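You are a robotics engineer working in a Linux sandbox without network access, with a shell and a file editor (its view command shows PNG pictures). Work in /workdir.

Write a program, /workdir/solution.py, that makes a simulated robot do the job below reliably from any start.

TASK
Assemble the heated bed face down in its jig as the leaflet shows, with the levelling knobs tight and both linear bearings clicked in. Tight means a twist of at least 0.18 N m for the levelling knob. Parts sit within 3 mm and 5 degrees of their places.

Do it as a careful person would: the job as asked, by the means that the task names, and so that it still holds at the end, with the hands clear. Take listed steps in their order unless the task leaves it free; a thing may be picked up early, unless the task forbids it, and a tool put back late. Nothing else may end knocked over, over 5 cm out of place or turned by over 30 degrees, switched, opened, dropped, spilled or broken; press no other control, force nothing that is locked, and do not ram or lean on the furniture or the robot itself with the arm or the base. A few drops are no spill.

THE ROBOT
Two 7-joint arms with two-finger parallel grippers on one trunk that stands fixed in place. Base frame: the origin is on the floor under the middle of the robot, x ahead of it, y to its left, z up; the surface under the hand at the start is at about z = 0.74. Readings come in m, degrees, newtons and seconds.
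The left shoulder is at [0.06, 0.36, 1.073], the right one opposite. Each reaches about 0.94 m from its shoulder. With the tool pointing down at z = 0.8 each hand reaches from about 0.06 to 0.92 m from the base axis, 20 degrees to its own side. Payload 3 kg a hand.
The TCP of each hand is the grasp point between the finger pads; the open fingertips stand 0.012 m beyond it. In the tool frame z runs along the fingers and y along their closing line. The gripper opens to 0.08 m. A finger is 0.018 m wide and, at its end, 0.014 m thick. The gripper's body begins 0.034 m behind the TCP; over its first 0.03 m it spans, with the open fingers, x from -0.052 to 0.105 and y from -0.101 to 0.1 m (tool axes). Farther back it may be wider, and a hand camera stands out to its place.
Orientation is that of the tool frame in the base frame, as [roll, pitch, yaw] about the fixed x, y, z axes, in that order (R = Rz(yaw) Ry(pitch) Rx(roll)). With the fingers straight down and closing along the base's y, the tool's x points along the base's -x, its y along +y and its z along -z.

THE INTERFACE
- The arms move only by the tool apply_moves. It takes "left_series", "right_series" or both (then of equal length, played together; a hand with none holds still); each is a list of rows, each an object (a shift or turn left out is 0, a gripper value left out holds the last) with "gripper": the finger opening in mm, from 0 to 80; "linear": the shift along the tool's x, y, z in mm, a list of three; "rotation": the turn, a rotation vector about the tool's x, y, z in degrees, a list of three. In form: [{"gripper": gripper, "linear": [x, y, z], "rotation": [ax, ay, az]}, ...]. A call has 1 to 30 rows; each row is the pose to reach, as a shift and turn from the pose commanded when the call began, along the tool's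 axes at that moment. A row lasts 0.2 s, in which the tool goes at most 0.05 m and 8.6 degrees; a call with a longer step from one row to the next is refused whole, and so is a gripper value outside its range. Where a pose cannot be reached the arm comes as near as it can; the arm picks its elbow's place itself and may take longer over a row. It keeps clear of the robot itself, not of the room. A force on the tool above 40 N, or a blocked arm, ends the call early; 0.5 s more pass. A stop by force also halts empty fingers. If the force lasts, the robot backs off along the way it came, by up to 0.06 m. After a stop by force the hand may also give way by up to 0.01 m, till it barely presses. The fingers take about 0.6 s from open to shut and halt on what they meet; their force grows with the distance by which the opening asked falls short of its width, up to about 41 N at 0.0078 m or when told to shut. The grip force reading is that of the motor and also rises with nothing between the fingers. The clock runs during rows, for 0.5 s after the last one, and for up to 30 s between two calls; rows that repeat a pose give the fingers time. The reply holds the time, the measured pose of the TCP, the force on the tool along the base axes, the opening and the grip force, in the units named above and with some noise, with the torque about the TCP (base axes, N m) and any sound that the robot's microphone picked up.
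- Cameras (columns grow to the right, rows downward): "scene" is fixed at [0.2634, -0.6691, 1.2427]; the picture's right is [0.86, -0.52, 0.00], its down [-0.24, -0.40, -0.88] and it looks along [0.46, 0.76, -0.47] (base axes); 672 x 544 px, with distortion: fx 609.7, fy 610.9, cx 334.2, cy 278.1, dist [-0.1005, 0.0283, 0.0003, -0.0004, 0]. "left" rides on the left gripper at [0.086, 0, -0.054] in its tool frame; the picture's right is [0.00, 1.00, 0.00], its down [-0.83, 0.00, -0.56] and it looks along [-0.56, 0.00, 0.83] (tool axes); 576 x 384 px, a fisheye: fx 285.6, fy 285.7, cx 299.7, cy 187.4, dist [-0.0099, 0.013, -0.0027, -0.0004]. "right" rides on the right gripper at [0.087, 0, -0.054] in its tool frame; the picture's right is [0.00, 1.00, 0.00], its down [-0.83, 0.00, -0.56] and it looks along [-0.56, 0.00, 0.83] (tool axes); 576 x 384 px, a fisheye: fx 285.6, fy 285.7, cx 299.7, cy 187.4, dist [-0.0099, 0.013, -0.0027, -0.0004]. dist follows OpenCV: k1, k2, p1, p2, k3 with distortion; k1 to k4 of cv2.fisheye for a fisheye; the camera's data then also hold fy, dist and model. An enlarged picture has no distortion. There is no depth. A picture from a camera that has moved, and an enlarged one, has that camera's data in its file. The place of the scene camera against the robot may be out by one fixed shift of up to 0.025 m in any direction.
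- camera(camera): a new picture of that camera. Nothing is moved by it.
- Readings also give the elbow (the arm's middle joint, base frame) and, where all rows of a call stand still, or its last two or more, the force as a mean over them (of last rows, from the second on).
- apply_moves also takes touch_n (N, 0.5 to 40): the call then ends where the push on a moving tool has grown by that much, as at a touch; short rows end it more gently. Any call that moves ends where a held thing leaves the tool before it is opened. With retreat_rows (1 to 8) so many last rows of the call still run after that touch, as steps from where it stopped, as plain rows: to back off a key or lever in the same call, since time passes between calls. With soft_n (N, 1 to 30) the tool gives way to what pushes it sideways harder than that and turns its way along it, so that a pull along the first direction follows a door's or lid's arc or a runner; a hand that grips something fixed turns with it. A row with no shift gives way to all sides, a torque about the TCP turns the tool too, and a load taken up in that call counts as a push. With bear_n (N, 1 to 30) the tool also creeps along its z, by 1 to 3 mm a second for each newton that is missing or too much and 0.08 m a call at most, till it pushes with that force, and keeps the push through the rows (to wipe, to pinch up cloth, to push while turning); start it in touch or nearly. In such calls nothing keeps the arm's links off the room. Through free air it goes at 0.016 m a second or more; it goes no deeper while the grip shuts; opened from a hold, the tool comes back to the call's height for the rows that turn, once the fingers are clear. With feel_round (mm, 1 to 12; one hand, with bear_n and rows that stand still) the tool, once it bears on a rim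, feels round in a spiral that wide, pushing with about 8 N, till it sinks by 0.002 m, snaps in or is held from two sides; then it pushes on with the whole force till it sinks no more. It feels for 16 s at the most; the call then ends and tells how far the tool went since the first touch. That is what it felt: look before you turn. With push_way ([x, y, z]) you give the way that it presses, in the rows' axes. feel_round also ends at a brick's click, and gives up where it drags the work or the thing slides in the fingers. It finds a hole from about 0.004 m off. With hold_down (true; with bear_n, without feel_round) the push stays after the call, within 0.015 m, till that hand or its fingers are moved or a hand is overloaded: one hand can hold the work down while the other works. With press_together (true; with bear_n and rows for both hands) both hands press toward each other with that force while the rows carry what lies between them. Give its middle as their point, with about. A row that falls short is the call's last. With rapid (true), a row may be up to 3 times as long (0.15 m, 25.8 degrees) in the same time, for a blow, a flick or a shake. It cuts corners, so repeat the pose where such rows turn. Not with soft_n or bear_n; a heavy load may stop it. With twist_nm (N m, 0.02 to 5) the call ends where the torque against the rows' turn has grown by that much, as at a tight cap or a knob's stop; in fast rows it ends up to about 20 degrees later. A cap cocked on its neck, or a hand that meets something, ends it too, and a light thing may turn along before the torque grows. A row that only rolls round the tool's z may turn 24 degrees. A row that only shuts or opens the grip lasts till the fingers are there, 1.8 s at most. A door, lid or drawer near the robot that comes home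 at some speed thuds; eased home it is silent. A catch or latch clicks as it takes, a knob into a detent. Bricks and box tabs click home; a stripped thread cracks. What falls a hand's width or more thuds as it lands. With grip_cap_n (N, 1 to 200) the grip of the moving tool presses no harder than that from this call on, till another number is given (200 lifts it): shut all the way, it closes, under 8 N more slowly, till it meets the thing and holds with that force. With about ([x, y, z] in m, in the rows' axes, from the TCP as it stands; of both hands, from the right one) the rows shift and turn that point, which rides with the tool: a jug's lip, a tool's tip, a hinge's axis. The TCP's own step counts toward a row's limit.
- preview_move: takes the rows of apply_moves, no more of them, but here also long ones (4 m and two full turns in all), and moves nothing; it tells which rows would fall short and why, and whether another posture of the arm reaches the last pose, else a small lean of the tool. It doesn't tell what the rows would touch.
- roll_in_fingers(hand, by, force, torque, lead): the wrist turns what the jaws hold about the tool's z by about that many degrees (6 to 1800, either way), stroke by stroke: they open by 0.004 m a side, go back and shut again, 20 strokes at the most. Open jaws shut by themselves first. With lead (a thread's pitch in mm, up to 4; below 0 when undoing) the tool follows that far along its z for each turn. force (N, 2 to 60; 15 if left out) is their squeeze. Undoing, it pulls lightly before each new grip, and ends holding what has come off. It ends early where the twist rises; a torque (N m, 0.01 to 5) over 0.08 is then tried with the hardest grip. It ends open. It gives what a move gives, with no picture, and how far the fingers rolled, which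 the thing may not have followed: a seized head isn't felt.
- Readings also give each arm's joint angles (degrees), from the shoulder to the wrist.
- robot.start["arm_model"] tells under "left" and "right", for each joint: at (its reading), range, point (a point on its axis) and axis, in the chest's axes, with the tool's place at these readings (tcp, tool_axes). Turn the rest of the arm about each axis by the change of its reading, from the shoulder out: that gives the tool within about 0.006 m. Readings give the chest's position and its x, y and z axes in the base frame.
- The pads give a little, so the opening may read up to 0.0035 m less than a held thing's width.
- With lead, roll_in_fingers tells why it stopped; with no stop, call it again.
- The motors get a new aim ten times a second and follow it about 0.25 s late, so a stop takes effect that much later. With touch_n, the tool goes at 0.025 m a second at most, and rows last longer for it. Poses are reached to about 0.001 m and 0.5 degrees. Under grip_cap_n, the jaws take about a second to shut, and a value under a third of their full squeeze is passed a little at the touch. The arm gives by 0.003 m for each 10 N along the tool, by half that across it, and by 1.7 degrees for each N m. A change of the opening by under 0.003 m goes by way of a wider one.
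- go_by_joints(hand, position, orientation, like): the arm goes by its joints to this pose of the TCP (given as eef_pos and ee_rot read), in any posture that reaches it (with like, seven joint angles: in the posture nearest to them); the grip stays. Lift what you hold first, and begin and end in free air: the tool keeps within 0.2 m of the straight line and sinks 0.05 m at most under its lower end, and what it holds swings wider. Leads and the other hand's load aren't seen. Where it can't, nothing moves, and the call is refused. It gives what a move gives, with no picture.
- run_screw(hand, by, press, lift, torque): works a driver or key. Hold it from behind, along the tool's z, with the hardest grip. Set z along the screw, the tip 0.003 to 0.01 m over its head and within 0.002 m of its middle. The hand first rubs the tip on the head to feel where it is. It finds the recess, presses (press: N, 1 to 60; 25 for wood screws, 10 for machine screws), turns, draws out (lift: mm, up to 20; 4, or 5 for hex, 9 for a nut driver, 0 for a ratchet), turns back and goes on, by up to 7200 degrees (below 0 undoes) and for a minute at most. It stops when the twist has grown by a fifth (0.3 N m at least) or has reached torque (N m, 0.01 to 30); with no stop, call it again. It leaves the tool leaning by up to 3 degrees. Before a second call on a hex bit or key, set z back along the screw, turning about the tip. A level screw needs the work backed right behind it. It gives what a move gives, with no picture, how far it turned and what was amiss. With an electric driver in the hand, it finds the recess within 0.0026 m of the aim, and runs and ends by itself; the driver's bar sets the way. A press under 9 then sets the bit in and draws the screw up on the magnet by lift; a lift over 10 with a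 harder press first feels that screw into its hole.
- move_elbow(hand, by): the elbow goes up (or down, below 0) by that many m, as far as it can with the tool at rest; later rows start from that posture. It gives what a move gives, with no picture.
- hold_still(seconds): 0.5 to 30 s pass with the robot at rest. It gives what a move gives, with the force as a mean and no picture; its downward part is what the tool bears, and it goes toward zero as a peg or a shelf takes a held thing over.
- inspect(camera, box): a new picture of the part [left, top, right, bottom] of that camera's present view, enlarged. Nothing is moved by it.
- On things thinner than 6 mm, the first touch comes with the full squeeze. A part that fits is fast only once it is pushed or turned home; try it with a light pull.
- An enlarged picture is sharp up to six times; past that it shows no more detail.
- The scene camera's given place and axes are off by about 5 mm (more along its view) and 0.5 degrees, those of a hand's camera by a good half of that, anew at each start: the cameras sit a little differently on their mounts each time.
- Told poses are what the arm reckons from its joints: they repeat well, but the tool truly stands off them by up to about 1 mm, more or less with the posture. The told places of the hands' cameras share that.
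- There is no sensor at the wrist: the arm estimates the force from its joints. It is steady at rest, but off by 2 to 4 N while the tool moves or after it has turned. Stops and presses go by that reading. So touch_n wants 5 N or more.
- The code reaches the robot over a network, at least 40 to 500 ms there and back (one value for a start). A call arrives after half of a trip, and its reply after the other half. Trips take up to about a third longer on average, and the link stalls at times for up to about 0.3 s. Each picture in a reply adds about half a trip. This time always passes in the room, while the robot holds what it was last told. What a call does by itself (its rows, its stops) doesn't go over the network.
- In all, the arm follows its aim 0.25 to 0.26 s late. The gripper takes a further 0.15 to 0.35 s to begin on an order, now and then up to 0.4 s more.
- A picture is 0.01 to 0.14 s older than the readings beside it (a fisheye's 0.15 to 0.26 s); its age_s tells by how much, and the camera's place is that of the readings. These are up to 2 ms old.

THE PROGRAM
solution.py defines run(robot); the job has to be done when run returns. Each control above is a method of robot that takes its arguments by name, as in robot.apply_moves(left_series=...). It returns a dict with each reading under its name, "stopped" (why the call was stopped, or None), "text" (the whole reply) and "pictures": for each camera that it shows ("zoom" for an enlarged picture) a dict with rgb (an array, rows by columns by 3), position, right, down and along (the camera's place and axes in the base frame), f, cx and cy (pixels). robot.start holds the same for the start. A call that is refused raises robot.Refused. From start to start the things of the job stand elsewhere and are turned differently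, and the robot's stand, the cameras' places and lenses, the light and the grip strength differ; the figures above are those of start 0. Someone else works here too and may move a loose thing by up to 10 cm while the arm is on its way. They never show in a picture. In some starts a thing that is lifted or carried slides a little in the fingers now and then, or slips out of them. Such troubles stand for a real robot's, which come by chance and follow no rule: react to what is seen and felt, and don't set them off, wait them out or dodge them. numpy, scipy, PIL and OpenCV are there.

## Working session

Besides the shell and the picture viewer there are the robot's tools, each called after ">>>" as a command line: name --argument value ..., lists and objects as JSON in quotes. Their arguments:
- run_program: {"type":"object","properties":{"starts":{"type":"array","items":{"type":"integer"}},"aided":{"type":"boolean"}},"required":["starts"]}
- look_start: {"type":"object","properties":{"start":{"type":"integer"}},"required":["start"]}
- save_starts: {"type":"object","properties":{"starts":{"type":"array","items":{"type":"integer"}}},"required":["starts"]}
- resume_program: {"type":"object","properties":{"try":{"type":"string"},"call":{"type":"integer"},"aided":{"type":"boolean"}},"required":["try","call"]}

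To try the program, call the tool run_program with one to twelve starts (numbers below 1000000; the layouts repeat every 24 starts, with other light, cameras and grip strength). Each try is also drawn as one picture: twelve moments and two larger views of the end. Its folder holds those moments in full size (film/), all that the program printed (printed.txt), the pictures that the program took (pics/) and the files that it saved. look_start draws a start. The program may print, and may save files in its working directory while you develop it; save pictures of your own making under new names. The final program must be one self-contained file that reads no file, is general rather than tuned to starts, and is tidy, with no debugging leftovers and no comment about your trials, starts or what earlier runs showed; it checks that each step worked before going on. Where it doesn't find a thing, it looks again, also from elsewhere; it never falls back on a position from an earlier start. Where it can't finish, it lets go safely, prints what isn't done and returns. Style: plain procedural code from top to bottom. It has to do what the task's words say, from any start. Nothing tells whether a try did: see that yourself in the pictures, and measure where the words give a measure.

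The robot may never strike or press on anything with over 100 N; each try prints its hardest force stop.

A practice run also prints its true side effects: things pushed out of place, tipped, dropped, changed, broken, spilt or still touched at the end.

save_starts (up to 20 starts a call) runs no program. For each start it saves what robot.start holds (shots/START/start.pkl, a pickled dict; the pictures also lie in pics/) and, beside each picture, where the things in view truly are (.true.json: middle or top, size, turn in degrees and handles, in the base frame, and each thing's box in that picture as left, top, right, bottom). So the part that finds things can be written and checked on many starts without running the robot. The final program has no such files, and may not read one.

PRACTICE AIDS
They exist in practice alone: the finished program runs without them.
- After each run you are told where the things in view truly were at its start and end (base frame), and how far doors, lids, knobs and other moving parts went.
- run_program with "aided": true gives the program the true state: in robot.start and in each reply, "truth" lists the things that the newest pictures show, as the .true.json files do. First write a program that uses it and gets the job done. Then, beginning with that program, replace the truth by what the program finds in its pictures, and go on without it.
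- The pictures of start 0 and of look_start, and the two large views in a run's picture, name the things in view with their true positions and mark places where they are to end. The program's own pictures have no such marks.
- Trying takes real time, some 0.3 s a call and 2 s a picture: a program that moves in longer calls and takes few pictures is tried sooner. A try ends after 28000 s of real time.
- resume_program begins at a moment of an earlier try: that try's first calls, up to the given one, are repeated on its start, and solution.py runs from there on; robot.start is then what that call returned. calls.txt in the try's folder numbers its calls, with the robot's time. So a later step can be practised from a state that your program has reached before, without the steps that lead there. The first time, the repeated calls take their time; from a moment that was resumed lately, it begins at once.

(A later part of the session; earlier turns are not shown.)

>>> run_program --starts '[96,97,98,101,102,103,104,105,107,110]' --aided true

```text
start 96: the program ran to its end; ended at 2025 s after 1216 calls; force stops 1, the hardest at 40 N; side effects: none; picture: runs/027_start96/film.png
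truly, at the start (base frame, m): cable guide middle [0.605, -0.006, 0.747], turned 43.0 degrees; short silicone spacer middle [0.688, -0.022, 0.747], turned -110.0 degrees; silicone spacer middle [0.569, 0.107, 0.749], turned -81.0 degrees; silicone spacer middle [0.759, 0.001, 0.749], turned 66.0 degrees; silicone spacer middle [0.666, -0.142, 0.749], turned 145.0 degrees; bed carriage middle [0.773, 0.482, 0.749], turned 150.0 degrees; linear bearing middle [0.827, -0.078, 0.747], turned -152.0 degrees; linear bearing middle [0.422, -0.133, 0.747], turned 171.0 degrees; levelling knob middle [0.717, 0.314, 0.747], turned -54.0 degrees; levelling knob middle [0.821, -0.263, 0.747], turned -138.0 degrees; levelling knob middle [0.534, -0.181, 0.747], turned -20.0 degrees; levelling knob middle [0.548, 0.261, 0.747], turned -138.0 degrees; pinned planet carrier middle [0.63, -0.345, 0.755], turned -70.0 degrees; heated bed middle [0.705, 0.14, 0.758], turned -90.0 degrees; bare stepper motor middle [0.62, -0.455, 0.771], turned -86.0 degrees; ring gear housing middle [0.757, -0.418, 0.751], turned -78.0 degrees
truly, at the end (base frame, m): cable guide middle [0.781, 0.084, 0.75], turned -89.0 degrees; short silicone spacer middle [0.775, 0.07, 0.753], turned -134.0 degrees; silicone spacer middle [0.776, 0.209, 0.752], turned -27.0 degrees; silicone spacer middle [0.635, 0.07, 0.752], turned 66.0 degrees; silicone spacer middle [0.636, 0.209, 0.752], turned -120.0 degrees; bed carriage middle [0.706, 0.14, 0.77], turned 90.0 degrees; linear bearing middle [0.743, 0.14, 0.774], turned -90.0 degrees; linear bearing middle [0.655, 0.116, 0.751], turned -90.0 degrees; levelling knob middle [0.776, 0.21, 0.77], turned -129.0 degrees; levelling knob middle [0.636, 0.07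, 0.77], turned 137.0 degrees; levelling knob middle [0.636, 0.21, 0.77], turned -90.0 degrees; levelling knob middle [0.776, 0.07, 0.77], turned 125.0 degrees; bare stepper motor middle [0.62, -0.455, 0.771], turned -86.0 degrees; pinned planet carrier middle [0.63, -0.345, 0.755], turned -70.0 degrees; ring gear housing middle [0.757, -0.418, 0.751], turned -78.0 degrees; bearing bridge middle [0.778, -0.756, 0.758], turned -98.0 degrees
FAIL 11 bearing no bearing could be found and taken
The heated bed is assembled.

start 97: the program ran to its end; ended at 1848 s after 1154 calls; force stops 0; side effects: none; picture: runs/027_start97/film.png
truly, at the start (base frame, m): cable guide middle [0.425, -0.337, 0.747], turned 178.0 degrees; short silicone spacer middle [0.784, 0.0, 0.747], turned 101.0 degrees; silicone spacer middle [0.851, -0.31, 0.749], turned 3.0 degrees; silicone spacer middle [0.715, -0.355, 0.749], turned -163.0 degrees; silicone spacer middle [0.758, -0.198, 0.749], turned 138.0 degrees; bed carriage middle [0.569, 0.273, 0.749], turned -59.0 degrees; linear bearing middle [0.669, -0.178, 0.747], turned -151.0 degrees; linear bearing middle [0.497, -0.06, 0.747], turned -12.0 degrees; levelling knob middle [0.636, -0.115, 0.747], turned -74.0 degrees; levelling knob middle [0.523, -0.148, 0.747], turned -132.0 degrees; levelling knob middle [0.584, -0.252, 0.747], turned 157.0 degrees; levelling knob middle [0.501, 0.084, 0.747], turned -33.0 degrees; pinned planet carrier middle [0.58, -0.445, 0.755], turned -70.0 degrees; bare stepper motor middle [0.57, -0.555, 0.771], turned -86.0 degrees; heated bed middle [0.655, 0.04, 0.758], turned -90.0 degrees; leaflet middle [0.92, 0.036, 0.873], turned -91.0 degrees
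truly, at the end (base frame, m): cable guide middle [0.73, -0.016, 0.75], turned -90.0 degrees; short silicone spacer middle [0.724, -0.03, 0.753], turned 173.0 degrees; silicone spacer middle [0.585, -0.029, 0.752], turned 145.0 degrees; silicone spacer middle [0.586, 0.11, 0.752], turned 73.0 degrees; silicone spacer middle [0.726, 0.11, 0.752], turned -176.0 degrees; bed carriage middle [0.655, 0.04, 0.77], turned -90.0 degrees; linear bearing middle [0.618, 0.041, 0.775], turned 90.0 degrees; linear bearing middle [0.692, 0.04, 0.774], turned -90.0 degrees; levelling knob middle [0.585, 0.11, 0.77], turned -138.0 degrees; levelling knob middle [0.725, 0.11, 0.77], turned -149.0 degrees; levelling knob middle [0.585, -0.03, 0.77], turned 176.0 degrees; levelling knob middle [0.725, -0.03, 0.77], turned -130.0 degrees; bare stepper motor middle [0.57, -0.555, 0.771], turned -86.0 degrees; pinned planet carrier middle [0.58, -0.445, 0.755], turned -70.0 degrees; ring gear housing middle [0.707, -0.518, 0.751], turned -78.0 degrees; burnt hotend middle [0.631, 0.885, 0.751], turned -78.0 degrees
The heated bed is assembled.

start 98: the program ran to its end; ended at 3332 s after 1679 calls; force stops 0; side effects: none; picture: runs/027_start98/film.png
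truly, at the start (base frame, m): cable guide middle [0.804, 0.041, 0.747], turned -20.0 degrees; short silicone spacer middle [0.692, -0.068, 0.747], turned -74.0 degrees; silicone spacer middle [0.822, 0.115, 0.749], turned 135.0 degrees; silicone spacer middle [0.508, 0.143, 0.749], turned 125.0 degrees; silicone spacer middle [0.848, -0.105, 0.749], turned -144.0 degrees; bed carriage middle [0.691, 0.535, 0.749], turned 118.0 degrees; linear bearing middle [0.772, -0.163, 0.747], turned -152.0 degrees; linear bearing middle [0.717, -0.007, 0.747], turned 149.0 degrees; levelling knob middle [0.717, 0.049, 0.747], turned 88.0 degrees; levelling knob middle [0.575, -0.038, 0.747], turned -16.0 degrees; levelling knob middle [0.672, -0.17, 0.747], turned 158.0 degrees; levelling knob middle [0.672, 0.341, 0.747], turned 11.0 degrees; pinned planet carrier middle [0.63, -0.295, 0.755], turned -70.0 degrees; bare stepper motor middle [0.62, -0.405, 0.771], turned -86.0 degrees; ring gear housing middle [0.757, -0.368, 0.751], turned -78.0 degrees; heated bed middle [0.705, 0.19, 0.758], turned -90.0 degrees
truly, at the end (base frame, m): cable guide middle [0.78, 0.135, 0.75], turned -90.0 degrees; short silicone spacer middle [0.774, 0.122, 0.753], turned -61.0 degrees; silicone spacer middle [0.634, 0.26, 0.752], turned 90.0 degrees; silicone spacer middle [0.634, 0.121, 0.752], turned -72.0 degrees; bed carriage middle [0.705, 0.191, 0.77], turned 90.0 degrees; linear bearing middle [0.742, 0.191, 0.774], turned -90.0 degrees; linear bearing middle [0.69, 0.099, 0.761], turned 95.0 degrees; levelling knob middle [0.668, 0.185, 0.776], turned 80.0 degrees; levelling knob middle [0.774, 0.261, 0.77], turned -110.0 degrees; levelling knob middle [0.634, 0.261, 0.77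], turned 113.0 degrees; levelling knob middle [0.774, 0.121, 0.77], turned -86.0 degrees; bare stepper motor middle [0.62, -0.405, 0.771], turned -86.0 degrees; pinned planet carrier middle [0.63, -0.295, 0.755], turned -70.0 degrees; ring gear housing middle [0.757, -0.368, 0.751], turned -78.0 degrees; bearing bridge middle [0.778, -0.706, 0.758], turned -98.0 degrees
FAIL 9 knob dev stop surveys
FAIL 11 bearing no bearing could be found and taken
The heated bed is assembled.

start 101: the program ran to its end; ended at 1015 s after 683 calls; force stops 0; side effects: none; picture: runs/027_start101/film.png
truly, at the start (base frame, m): cable guide middle [0.563, -0.024, 0.747], turned -24.0 degrees; short silicone spacer middle [0.663, -0.037, 0.747], turned 9.0 degrees; silicone spacer middle [0.908, -0.116, 0.749], turned 48.0 degrees; silicone spacer middle [0.594, 0.036, 0.749], turned -110.0 degrees; silicone spacer middle [0.444, 0.091, 0.749], turned 114.0 degrees; bed carriage middle [0.511, 0.421, 0.749], turned -94.0 degrees; linear bearing middle [0.484, 0.066, 0.747], turned 78.0 degrees; linear bearing middle [0.687, -0.166, 0.747], turned -1.0 degrees; levelling knob middle [0.771, 0.016, 0.747], turned -64.0 degrees; levelling knob middle [0.528, -0.134, 0.747], turned 175.0 degrees; levelling knob middle [0.468, -0.018, 0.747], turned -11.0 degrees; levelling knob middle [0.76, 0.342, 0.747], turned -19.0 degrees; pinned planet carrier middle [0.58, -0.295, 0.755], turned -70.0 degrees; bare stepper motor middle [0.57, -0.405, 0.771], turned -86.0 degrees; ring gear housing middle [0.707, -0.369, 0.751], turned -78.0 degrees; heated bed middle [0.655, 0.19, 0.758], turned -90.0 degrees
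truly, at the end (base frame, m): cable guide middle [0.73, 0.134, 0.75], turned -90.0 degrees; short silicone spacer middle [0.724, 0.119, 0.753], turned 54.0 degrees; silicone spacer middle [0.584, 0.12, 0.752], turned -20.0 degrees; silicone spacer middle [0.584, 0.259, 0.752], turned -80.0 degrees; silicone spacer middle [0.724, 0.259, 0.752], turned 165.0 degrees; bed carriage middle [0.629, 0.227, 0.774], turned -94.0 degrees; linear bearing middle [0.484, 0.066, 0.747], turned 78.0 degrees; linear bearing middle [0.687, -0.166, 0.747], turned -1.0 degrees; levelling knob middle [0.771, 0.016, 0.747], turned -64.0 degrees; levelling knob middle [0.528, -0.134, 0.747], turned 175.0 degrees; levelling knob middle [0.468, -0.018, 0.747], turned -11.0 degrees; levelling knob middle [0.76, 0.342, 0.747], turned -19.0 degrees; bare stepper motor middle [0.57, -0.405, 0.771], turned -86.0 degrees; bearing bridge middle [0.727, -0.707, 0.758], turned -98.0 degrees; pinned planet carrier middle [0.58, -0.295, 0.755], turned -70.0 degrees; ring gear housing middle [0.707, -0.369, 0.751], turned -78.0 degrees
FAIL 5 carriage no carriage could be found and taken
Stopped: no carriage could be found and taken. Not done: carriage, knob, knob, knob, knob, bearing, bearing

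start 102: the program ran to its end; ended at 2042 s after 1272 calls; force stops 0; side effects: none; picture: runs/027_start102/film.png
truly, at the start (base frame, m): cable guide middle [0.871, -0.184, 0.747], turned 22.0 degrees; short silicone spacer middle [0.414, -0.042, 0.747], turned -120.0 degrees; silicone spacer middle [0.496, 0.093, 0.749], turned 65.0 degrees; silicone spacer middle [0.68, 0.023, 0.749], turned -179.0 degrees; silicone spacer middle [0.678, -0.272, 0.749], turned -28.0 degrees; bed carriage middle [0.553, 0.401, 0.749], turned 48.0 degrees; linear bearing middle [0.671, -0.103, 0.747], turned -130.0 degrees; linear bearing middle [0.746, -0.041, 0.747], turned 115.0 degrees; levelling knob middle [0.5, 0.033, 0.747], turned -32.0 degrees; levelling knob middle [0.6, -0.108, 0.747], turned -157.0 degrees; levelling knob middle [0.605, -0.254, 0.747], turned 137.0 degrees; levelling knob middle [0.733, 0.302, 0.747], turned -143.0 degrees; pinned planet carrier middle [0.58, -0.345, 0.755], turned -70.0 degrees; bare stepper motor middle [0.57, -0.455, 0.771], turned -86.0 degrees; heated bed middle [0.655, 0.14, 0.758], turned -90.0 degrees; ring gear housing middle [0.707, -0.418, 0.751], turned -78.0 degrees
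truly, at the end (base frame, m): cable guide middle [0.73, 0.083, 0.75], turned -90.0 degrees; short silicone spacer middle [0.725, 0.07, 0.753], turned -154.0 degrees; silicone spacer middle [0.726, 0.21, 0.752], turned 120.0 degrees; silicone spacer middle [0.585, 0.211, 0.752], turned -140.0 degrees; silicone spacer middle [0.584, 0.071, 0.752], turned 13.0 degrees; bed carriage middle [0.656, 0.14, 0.77], turned 90.0 degrees; linear bearing middle [0.693, 0.14, 0.774], turned 90.0 degrees; linear bearing middle [0.619, 0.14, 0.775], turned 90.0 degrees; levelling knob middle [0.725, 0.07, 0.77], turned -79.0 degrees; levelling knob middle [0.725, 0.21, 0.77], turned 176.0 degrees; levelling knob middle [0.585, 0.21, 0.77], turned -117.0 degrees; levelling knob middle [0.585, 0.07, 0.77], turned 171.0 degrees; bare stepper motor middle [0.57, -0.455, 0.771], turned -86.0 degrees; pinned planet carrier middle [0.58, -0.345, 0.755], turned -70.0 degrees; ring gear housing middle [0.707, -0.418, 0.751], turned -78.0 degrees; bearing bridge middle [0.728, -0.756, 0.758], turned -98.0 degrees
The heated bed is assembled.

start 103: the program ran to its end; ended at 1399 s after 894 calls; force stops 0; side effects: none; picture: runs/027_start103/film.png
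truly, at the start (base frame, m): cable guide middle [0.731, -0.088, 0.747], turned 23.0 degrees; short silicone spacer middle [0.668, -0.077, 0.747], turned 123.0 degrees; silicone spacer middle [0.446, -0.065, 0.749], turned -128.0 degrees; silicone spacer middle [0.809, 0.018, 0.749], turned 121.0 degrees; silicone spacer middle [0.843, -0.272, 0.749], turned -77.0 degrees; bed carriage middle [0.598, 0.424, 0.749], turned 149.0 degrees; linear bearing middle [0.529, -0.174, 0.747], turned -145.0 degrees; linear bearing middle [0.485, -0.279, 0.747], turned 79.0 degrees; levelling knob middle [0.609, -0.21, 0.747], turned 135.0 degrees; levelling knob middle [0.511, -0.02, 0.747], turned -20.0 degrees; levelling knob middle [0.59, -0.061, 0.747], turned -115.0 degrees; levelling knob middle [0.463, 0.136, 0.747], turned 134.0 degrees; pinned planet carrier middle [0.58, -0.395, 0.755], turned -70.0 degrees; heated bed middle [0.655, 0.09, 0.758], turned -90.0 degrees; bare stepper motor middle [0.57, -0.505, 0.771], turned -86.0 degrees; ring gear housing middle [0.707, -0.468, 0.751], turned -78.0 degrees
truly, at the end (base frame, m): cable guide middle [0.681, 0.041, 0.751], turned -110.0 degrees; short silicone spacer middle [0.671, 0.03, 0.754], turned 122.0 degrees; silicone spacer middle [0.719, 0.161, 0.756], turned -86.0 degrees; silicone spacer middle [0.587, 0.209, 0.759], turned 17.0 degrees; silicone spacer middle [0.54, 0.078, 0.755], turned -54.0 degrees; bed carriage middle [0.63, 0.119, 0.774], turned 70.0 degrees; linear bearing middle [0.529, -0.174, 0.747], turned -145.0 degrees; linear bearing middle [0.485, -0.279, 0.747], turned 79.0 degrees; levelling knob middle [0.609, -0.21, 0.747], turned 135.0 degrees; levelling knob middle [0.719,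 0.16, 0.775], turned -49.0 degrees; levelling knob middle [0.481, 0.159, 0.747], turned -166.0 degrees; levelling knob middle [0.671, 0.029, 0.771], turned -5.0 degrees; bare stepper motor middle [0.57, -0.505, 0.771], turned -86.0 degrees; pinned planet carrier middle [0.58, -0.395, 0.755], turned -70.0 degrees; ring gear housing middle [0.707, -0.468, 0.751], turned -78.0 degrees; bearing bridge middle [0.728, -0.806, 0.758], turned -98.0 degrees
FAIL 8 knob the bed is not seen lying in its jig
FAIL 9 knob the bed is not seen lying in its jig
FAIL 10 bearing the bed is not seen lying in its jig
FAIL 11 bearing the bed is not seen lying in its jig
Stopped: the bed is not seen lying in its jig. Not done:

start 104: the program ran to its end; ended at 1880 s after 1162 calls; force stops 0; side effects: none; picture: runs/027_start104/film.png
truly, at the start (base frame, m): cable guide middle [0.558, -0.124, 0.747], turned 66.0 degrees; short silicone spacer middle [0.607, -0.207, 0.747], turned 54.0 degrees; silicone spacer middle [0.832, 0.189, 0.749], turned 157.0 degrees; silicone spacer middle [0.728, -0.228, 0.749], turned 14.0 degrees; silicone spacer middle [0.567, 0.162, 0.749], turned -5.0 degrees; bed carriage middle [0.605, 0.459, 0.749], turned 100.0 degrees; linear bearing middle [0.734, 0.001, 0.747], turned -171.0 degrees; linear bearing middle [0.679, -0.124, 0.747], turned -22.0 degrees; levelling knob middle [0.498, 0.082, 0.747], turned 166.0 degrees; levelling knob middle [0.664, -0.061, 0.747], turned 63.0 degrees; levelling knob middle [0.564, -0.041, 0.747], turned 4.0 degrees; levelling knob middle [0.747, 0.376, 0.747], turned -51.0 degrees; pinned planet carrier middle [0.63, -0.295, 0.755], turned -70.0 degrees; bare stepper motor middle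 [0.62, -0.405, 0.771], turned -86.0 degrees; heated bed middle [0.705, 0.19, 0.758], turned -90.0 degrees; ring gear housing middle [0.757, -0.368, 0.751], turned -78.0 degrees
truly, at the end (base frame, m): cable guide middle [0.78, 0.134, 0.75], turned -90.0 degrees; short silicone spacer middle [0.775, 0.12, 0.753], turned 155.0 degrees; silicone spacer middle [0.635, 0.259, 0.752], turned 109.0 degrees; silicone spacer middle [0.634, 0.12, 0.752], turned 81.0 degrees; bed carriage middle [0.705, 0.19, 0.77], turned 90.0 degrees; linear bearing middle [0.742, 0.19, 0.774], turned -90.0 degrees; linear bearing middle [0.668, 0.19, 0.774], turned -90.0 degrees; levelling knob middle [0.775, 0.12, 0.77], turned 43.0 degrees; levelling knob middle [0.635, 0.26, 0.77], turned 4.0 degrees; levelling knob middle [0.629, 0.266, 0.783], turned 89.0 degrees; levelling knob middle [0.775, 0.26, 0.77], turned -96.0 degrees; bare stepper motor middle [0.62, -0.405, 0.771], turned -86.0 degrees; pinned planet carrier middle [0.63, -0.295, 0.755], turned -70.0 degrees; ring gear housing middle [0.757, -0.368, 0.751], turned -78.0 degrees; bearing bridge middle [0.778, -0.706, 0.758], turned -98.0 degrees
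FAIL 9 knob dev stop surveys
The heated bed is assembled.

start 105: the program ran to its end; ended at 2654 s after 1386 calls; force stops 6, the hardest at 40 N; side effects: none; picture: runs/027_start105/film.png
truly, at the start (base frame, m): cable guide middle [0.81, 0.042, 0.747], turned -69.0 degrees; short silicone spacer middle [0.602, 0.176, 0.747], turned -3.0 degrees; silicone spacer middle [0.605, 0.089, 0.749], turned -82.0 degrees; silicone spacer middle [0.829, -0.148, 0.749], turned 15.0 degrees; silicone spacer middle [0.872, -0.127, 0.749], turned 78.0 degrees; bed carriage middle [0.713, 0.513, 0.749], turned -138.0 degrees; linear bearing middle [0.672, -0.12, 0.747], turned -166.0 degrees; linear bearing middle [0.739, 0.036, 0.747], turned 87.0 degrees; levelling knob middle [0.566, 0.229, 0.747], turned 28.0 degrees; levelling knob middle [0.596, -0.04, 0.747], turned 149.0 degrees; levelling knob middle [0.66, 0.041, 0.747], turned 122.0 degrees; levelling knob middle [0.885, 0.496, 0.747], turned -135.0 degrees; pinned planet carrier middle [0.68, -0.245, 0.755], turned -70.0 degrees; bare stepper motor middle [0.67, -0.355, 0.771], turned -86.0 degrees; heated bed middle [0.755, 0.24, 0.758], turned -90.0 degrees; ring gear housing middle [0.807, -0.318, 0.751], turned -78.0 degrees
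truly, at the end (base frame, m): cable guide middle [0.83, 0.184, 0.75], turned -92.0 degrees; short silicone spacer middle [0.825, 0.17, 0.753], turned 73.0 degrees; silicone spacer middle [0.825, 0.31, 0.752], turned 22.0 degrees; silicone spacer middle [0.685, 0.311, 0.752], turned 53.0 degrees; silicone spacer middle [0.685, 0.171, 0.752], turned -33.0 degrees; bed carriage middle [0.755, 0.241, 0.77], turned 90.0 degrees; linear bearing middle [0.718, 0.241, 0.774], turned -90.0 degrees; linear bearing middle [0.792, 0.241, 0.774], turned 90.0 degrees; levelling knob middle [0.825, 0.17, 0.77], turned -76.0 degrees; levelling knob middle [0.825, 0.31, 0.77], turned 146.0 degrees; levelling knob middle [0.682, 0.267, 0.749], turned 151.0 degrees; levelling knob middle [0.685, 0.311, 0.77], turned 76.0 degrees; bare stepper motor middle [0.67, -0.355, 0.771], turned -86.0 degrees; bearing bridge middle [0.828, -0.656, 0.758], turned -98.0 degrees; pinned planet carrier middle [0.68, -0.245, 0.755], turned -70.0 degrees; ring gear housing middle [0.807, -0.318, 0.751], turned -78.0 degrees
FAIL 9 knob dev stop surveys
The heated bed is assembled.

start 107: the program ran to its end; ended at 2724 s after 1525 calls; force stops 1, the hardest at 40 N; side effects: none; picture: runs/027_start107/film.png
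truly, at the start (base frame, m): cable guide middle [0.537, 0.195, 0.747], turned 50.0 degrees; short silicone spacer middle [0.83, -0.048, 0.747], turned -11.0 degrees; silicone spacer middle [0.763, -0.119, 0.749], turned 156.0 degrees; silicone spacer middle [0.659, -0.177, 0.749], turned -165.0 degrees; silicone spacer middle [0.735, 0.099, 0.749], turned -107.0 degrees; bed carriage middle [0.618, 0.489, 0.749], turned 29.0 degrees; linear bearing middle [0.664, -0.021, 0.747], turned -141.0 degrees; linear bearing middle [0.683, 0.049, 0.747], turned -92.0 degrees; levelling knob middle [0.773, 0.04, 0.747], turned -32.0 degrees; levelling knob middle [0.498, -0.043, 0.747], turned 18.0 degrees; levelling knob middle [0.652, -0.119, 0.747], turned 43.0 degrees; levelling knob middle [0.794, 0.394, 0.747], turned -9.0 degrees; pinned planet carrier middle [0.63, -0.245, 0.755], turned -70.0 degrees; heated bed middle [0.705, 0.24, 0.758], turned -90.0 degrees; bare stepper motor middle [0.62, -0.355, 0.771], turned -86.0 degrees; ring gear housing middle [0.757, -0.318, 0.751], turned -78.0 degrees
truly, at the end (base frame, m): cable guide middle [0.78, 0.185, 0.75], turned -90.0 degrees; short silicone spacer middle [0.774, 0.171, 0.753], turned 159.0 degrees; silicone spacer middle [0.635, 0.171, 0.752], turned -175.0 degrees; silicone spacer middle [0.635, 0.31, 0.752], turned -94.0 degrees; silicone spacer middle [0.774, 0.31, 0.752], turned -118.0 degrees; bed carriage middle [0.705, 0.241, 0.77], turned -90.0 degrees; linear bearing middle [0.742, 0.241, 0.774], turned -90.0 degrees; linear bearing middle [0.668, 0.241, 0.775], turned -90.0 degrees; levelling knob middle [0.634, 0.171, 0.77], turned -71.0 degrees; levelling knob middle [0.774, 0.171,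 0.77], turned 103.0 degrees; levelling knob middle [0.775, 0.311, 0.77], turned -15.0 degrees; levelling knob middle [0.635, 0.311, 0.77], turned -32.0 degrees; bare stepper motor middle [0.62, -0.355, 0.771], turned -86.0 degrees; bearing bridge middle [0.778, -0.656, 0.758], turned -98.0 degrees; pinned planet carrier middle [0.63, -0.245, 0.755], turned -70.0 degrees; ring gear housing middle [0.757, -0.318, 0.751], turned -78.0 degrees
The heated bed is assembled.

start 110: the program ran to its end; ended at 1262 s after 701 calls; force stops 0; side effects: hb carriage is still touched; picture: runs/027_start110/film.png
truly, at the start (base frame, m): cable guide middle [0.675, 0.001, 0.747], turned 121.0 degrees; short silicone spacer middle [0.467, -0.097, 0.747], turned -10.0 degrees; silicone spacer middle [0.596, -0.265, 0.749], turned -18.0 degrees; silicone spacer middle [0.773, -0.187, 0.749], turned 59.0 degrees; silicone spacer middle [0.505, -0.16, 0.749], turned -97.0 degrees; bed carriage middle [0.565, 0.458, 0.749], turned 59.0 degrees; linear bearing middle [0.622, -0.169, 0.747], turned 165.0 degrees; linear bearing middle [0.727, -0.268, 0.747], turned -43.0 degrees; levelling knob middle [0.585, -0.057, 0.747], turned 166.0 degrees; levelling knob middle [0.76, -0.041, 0.747], turned -169.0 degrees; levelling knob middle [0.454, 0.075, 0.747], turned -151.0 degrees; levelling knob middle [0.492, 0.223, 0.747], turned -12.0 degrees; heated bed middle [0.655, 0.14, 0.758], turned -90.0 degrees; pinned planet carrier middle [0.58, -0.345, 0.755], turned -70.0 degrees; leaflet middle [0.905, 0.063, 0.873], turned -90.0 degrees; bare stepper motor middle [0.57, -0.455, 0.771], turned -86.0 degrees
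truly, at the end (base frame, m): cable guide middle [0.73, 0.083, 0.75], turned -90.0 degrees; short silicone spacer middle [0.724, 0.069, 0.753], turned -108.0 degrees; silicone spacer middle [0.585, 0.209, 0.752], turned 88.0 degrees; silicone spacer middle [0.585, 0.069, 0.752], turned 133.0 degrees; silicone spacer middle [0.724, 0.209, 0.752], turned 16.0 degrees; bed carriage middle [0.5, 0.54, 0.961], turned -180.0 degrees; linear bearing middle [0.622, -0.169, 0.747], turned 165.0 degrees; linear bearing middle [0.727, -0.268, 0.747], turned -43.0 degrees; levelling knob middle [0.585, -0.057, 0.747], turned 166.0 degrees; levelling knob middle [0.76, -0.041, 0.747], turned -169.0 degrees; levelling knob middle [0.454, 0.075, 0.747], turned -151.0 degrees; levelling knob middle [0.492, 0.223, 0.747], turned -12.0 degrees; bare stepper motor middle [0.57, -0.455, 0.771], turned -86.0 degrees; pinned planet carrier middle [0.58, -0.345, 0.755], turned -70.0 degrees; ring gear housing middle [0.707, -0.419, 0.751], turned -78.0 degrees; bearing bridge middle [0.727, -0.757, 0.758], turned -98.0 degrees
FAIL 5 carriage dev stop surveys
Stopped: dev stop surveys. Not done: carriage, knob, knob, knob, knob, bearing, bearing
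```

```bash
cd /workdir; python3 an.py 027 | sed 's/\[[-0-9,]*\]//g'
```

```text
96 | ca33:.pd.p_v_ sh78:.p_v_F.pi sp144:.p_v_F.pi sp210:.pd.p_v_F.pd.pi sp318:.p_v_F.pi ca385:.pi kn413:.p_v_F.pi17 kn532:.p_v_15M kn618:.p_v_F.pi16 kn735:.pd.p_v_F.pi17 be875:.pd.p_v_M be943:...p_v_FY!PYPYPYP.x6S.x6S.x12S...FAIL
97 | ca33:.pd.p_v_ sh78:.pd.p_v_F.pi sp166:.pd.p_v_F.pi sp254:.pd.p_v_F.pd.pi sp364:.pd.p_v_F.pi ca453:.pi kn481:.p_v_F.pd.p~i16 kn621:.p_v_16M kn707:.p_v_17M kn796:.pd.p_v_F.pi22 be951:.p_v_FYpdy.pi be1047:.pd.p_v_Fy.pi
98 | ca33:.P.p!d.pd.p_v_F.pd.pi sh165:.p_v_F.pd.pi sp253:.p_v_F.pd.pi sp342:.pd.p_v_ sp385:.pd.p!F.pd.pi ca491:.pi kn519:.p_v_F.pd.pi17 kn662:.p!F.pd.pd.pi17 kn818:.p_v_F.P.pd.pi18 kn971:.S.P.S.P.S.P.S.P.S.P.S.!P.PSFAIL be1258:.p_v_FYPYPYPYP.pd.pi be1405:.p_v_FYPYPYPYP....S.x25FAIL
101 | ca33:.pd.p_v_F.pi sh120:.p_v_ sp143:.p_v_ sp166:.p_v_F.pd.pi sp255:.pd.p_v_F.pi ca344:.p_v_F...P..S....S...P.S...P..S...S...P.FAIL
102 | ca33:.pd.p_v_F.pd.pi sh144:.p_v_F.pi sp210:.p_v_F.pi sp276:.p_v_F.pi sp344:.pd.p_v_F.pd.pi ca456:.pi kn484:.p_v_F.pd.pi19 kn631:.p_v_F.pd.P.pi16 kn773:.pd.p_v_F.pi18 kn916:.pd.p_v_F.pd.pi17 be1074:.p_v_FYPYPYPYP.pi be1197:.pd.p_v_M
103 | ca33:.pd.P.p_v_F.pi sh129:.p_v_F.pi sp195:.p_v_F.pi sp266:.pd.p_v_F.pi sp352:.pd.!P.p_v_ ca412:.p_v_F.pi kn481:.p_v_F.pi18 kn602:.p_v_16M kn688:.p_v_F.pIdFFAIL kn796:FAIL be818:FAIL be844:FAIL
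104 | ca33:.p_v_F.pi sh101:.pd.p_v_ sp146:.p_v_F.pi sp212:.p_v_F.pi sp278:.pd.p_v_F.pi ca366:.pi kn394:.p_v_19M kn489:.p_v_F.P.pi16 kn622:.P.p_v_17M kn727:.P.PS.P.PS.pd.p_v_F.SSS.SFAIL be989:.p_v_FYpdy.pi be1088:.pd.p_v_M
105 | ca33:.p_v_ sh56:.p_v_F.p~i sp124:.p_v_F.pi sp190:.pd.p_v_F.pd.pi sp301:.pd.p_v_F.P.pd.pi ca416:.pi kn444:.p_v_19M kn539:.p_v_17M kn631:.p_v_F.P.P.pd.pi17 kn796:.P.PS.P.!PS.P.!PS.!P.!PS.P.PS.P.PS.!P.!PSFAIL be1116:.p_v_FYPYPYPYP.pi be1243:.p_v_FYpdYPYPYP..pi
107 | ca33:.pd.p_v_F.P.PS.P.PS.pd.!P.pd.pd.pi sh285:.pd.p_v_F.p~i sp375:.p_v_F.pi sp441:.pd.p_v_F.pi sp530:.pd.p_v_F.pi ca618:.pi kn646:.p_v_F.pd.pd.pd.pi16 kn824:.p_v_F.pi17 kn942:.pd.pd.p_v_F.pd.pd.pi18 kn1143:.p_v_F.pi16 be1259:.p_v_FYPYPYPYP.pi be1387:.p_v_FYpdYPYPYP.pi
110 | ca33:.p_v_F.pd.pd.pi sh144:.p_v_F.pi sp210:.p_v_F.pi sp276:.pd.p_v_F.p~i sp367:.pd.p_v_ ca413:.p_v_F.P....S..S.x9S...S.SFAIL
```

```bash
cd /workdir && ls && cat build.sh && wc -l src/*.py
```

```text
an.py
build.sh
dev
dl.py
ed.py
kn.py
mont.py
off.py
pics
runs
shots
sl.py
solution.py
src
src_v016
src_v018
src_v020
src_v022
src_v025
start0
tmp
tr.py
#!/bin/bash
# usage: build.sh [extra files...]  -> solution.py = src/*.py + extras
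cd /workdir; cat src/*.py "$@" > solution.py; python3 -c "import solution"
  225 src/a_geometry.py
  151 src/b_motion.py
  159 src/c_vision.py
  127 src/d_chart.py
  219 src/e_locate.py
  243 src/f_take.py
  221 src/g_fit.py
 1345 total
```

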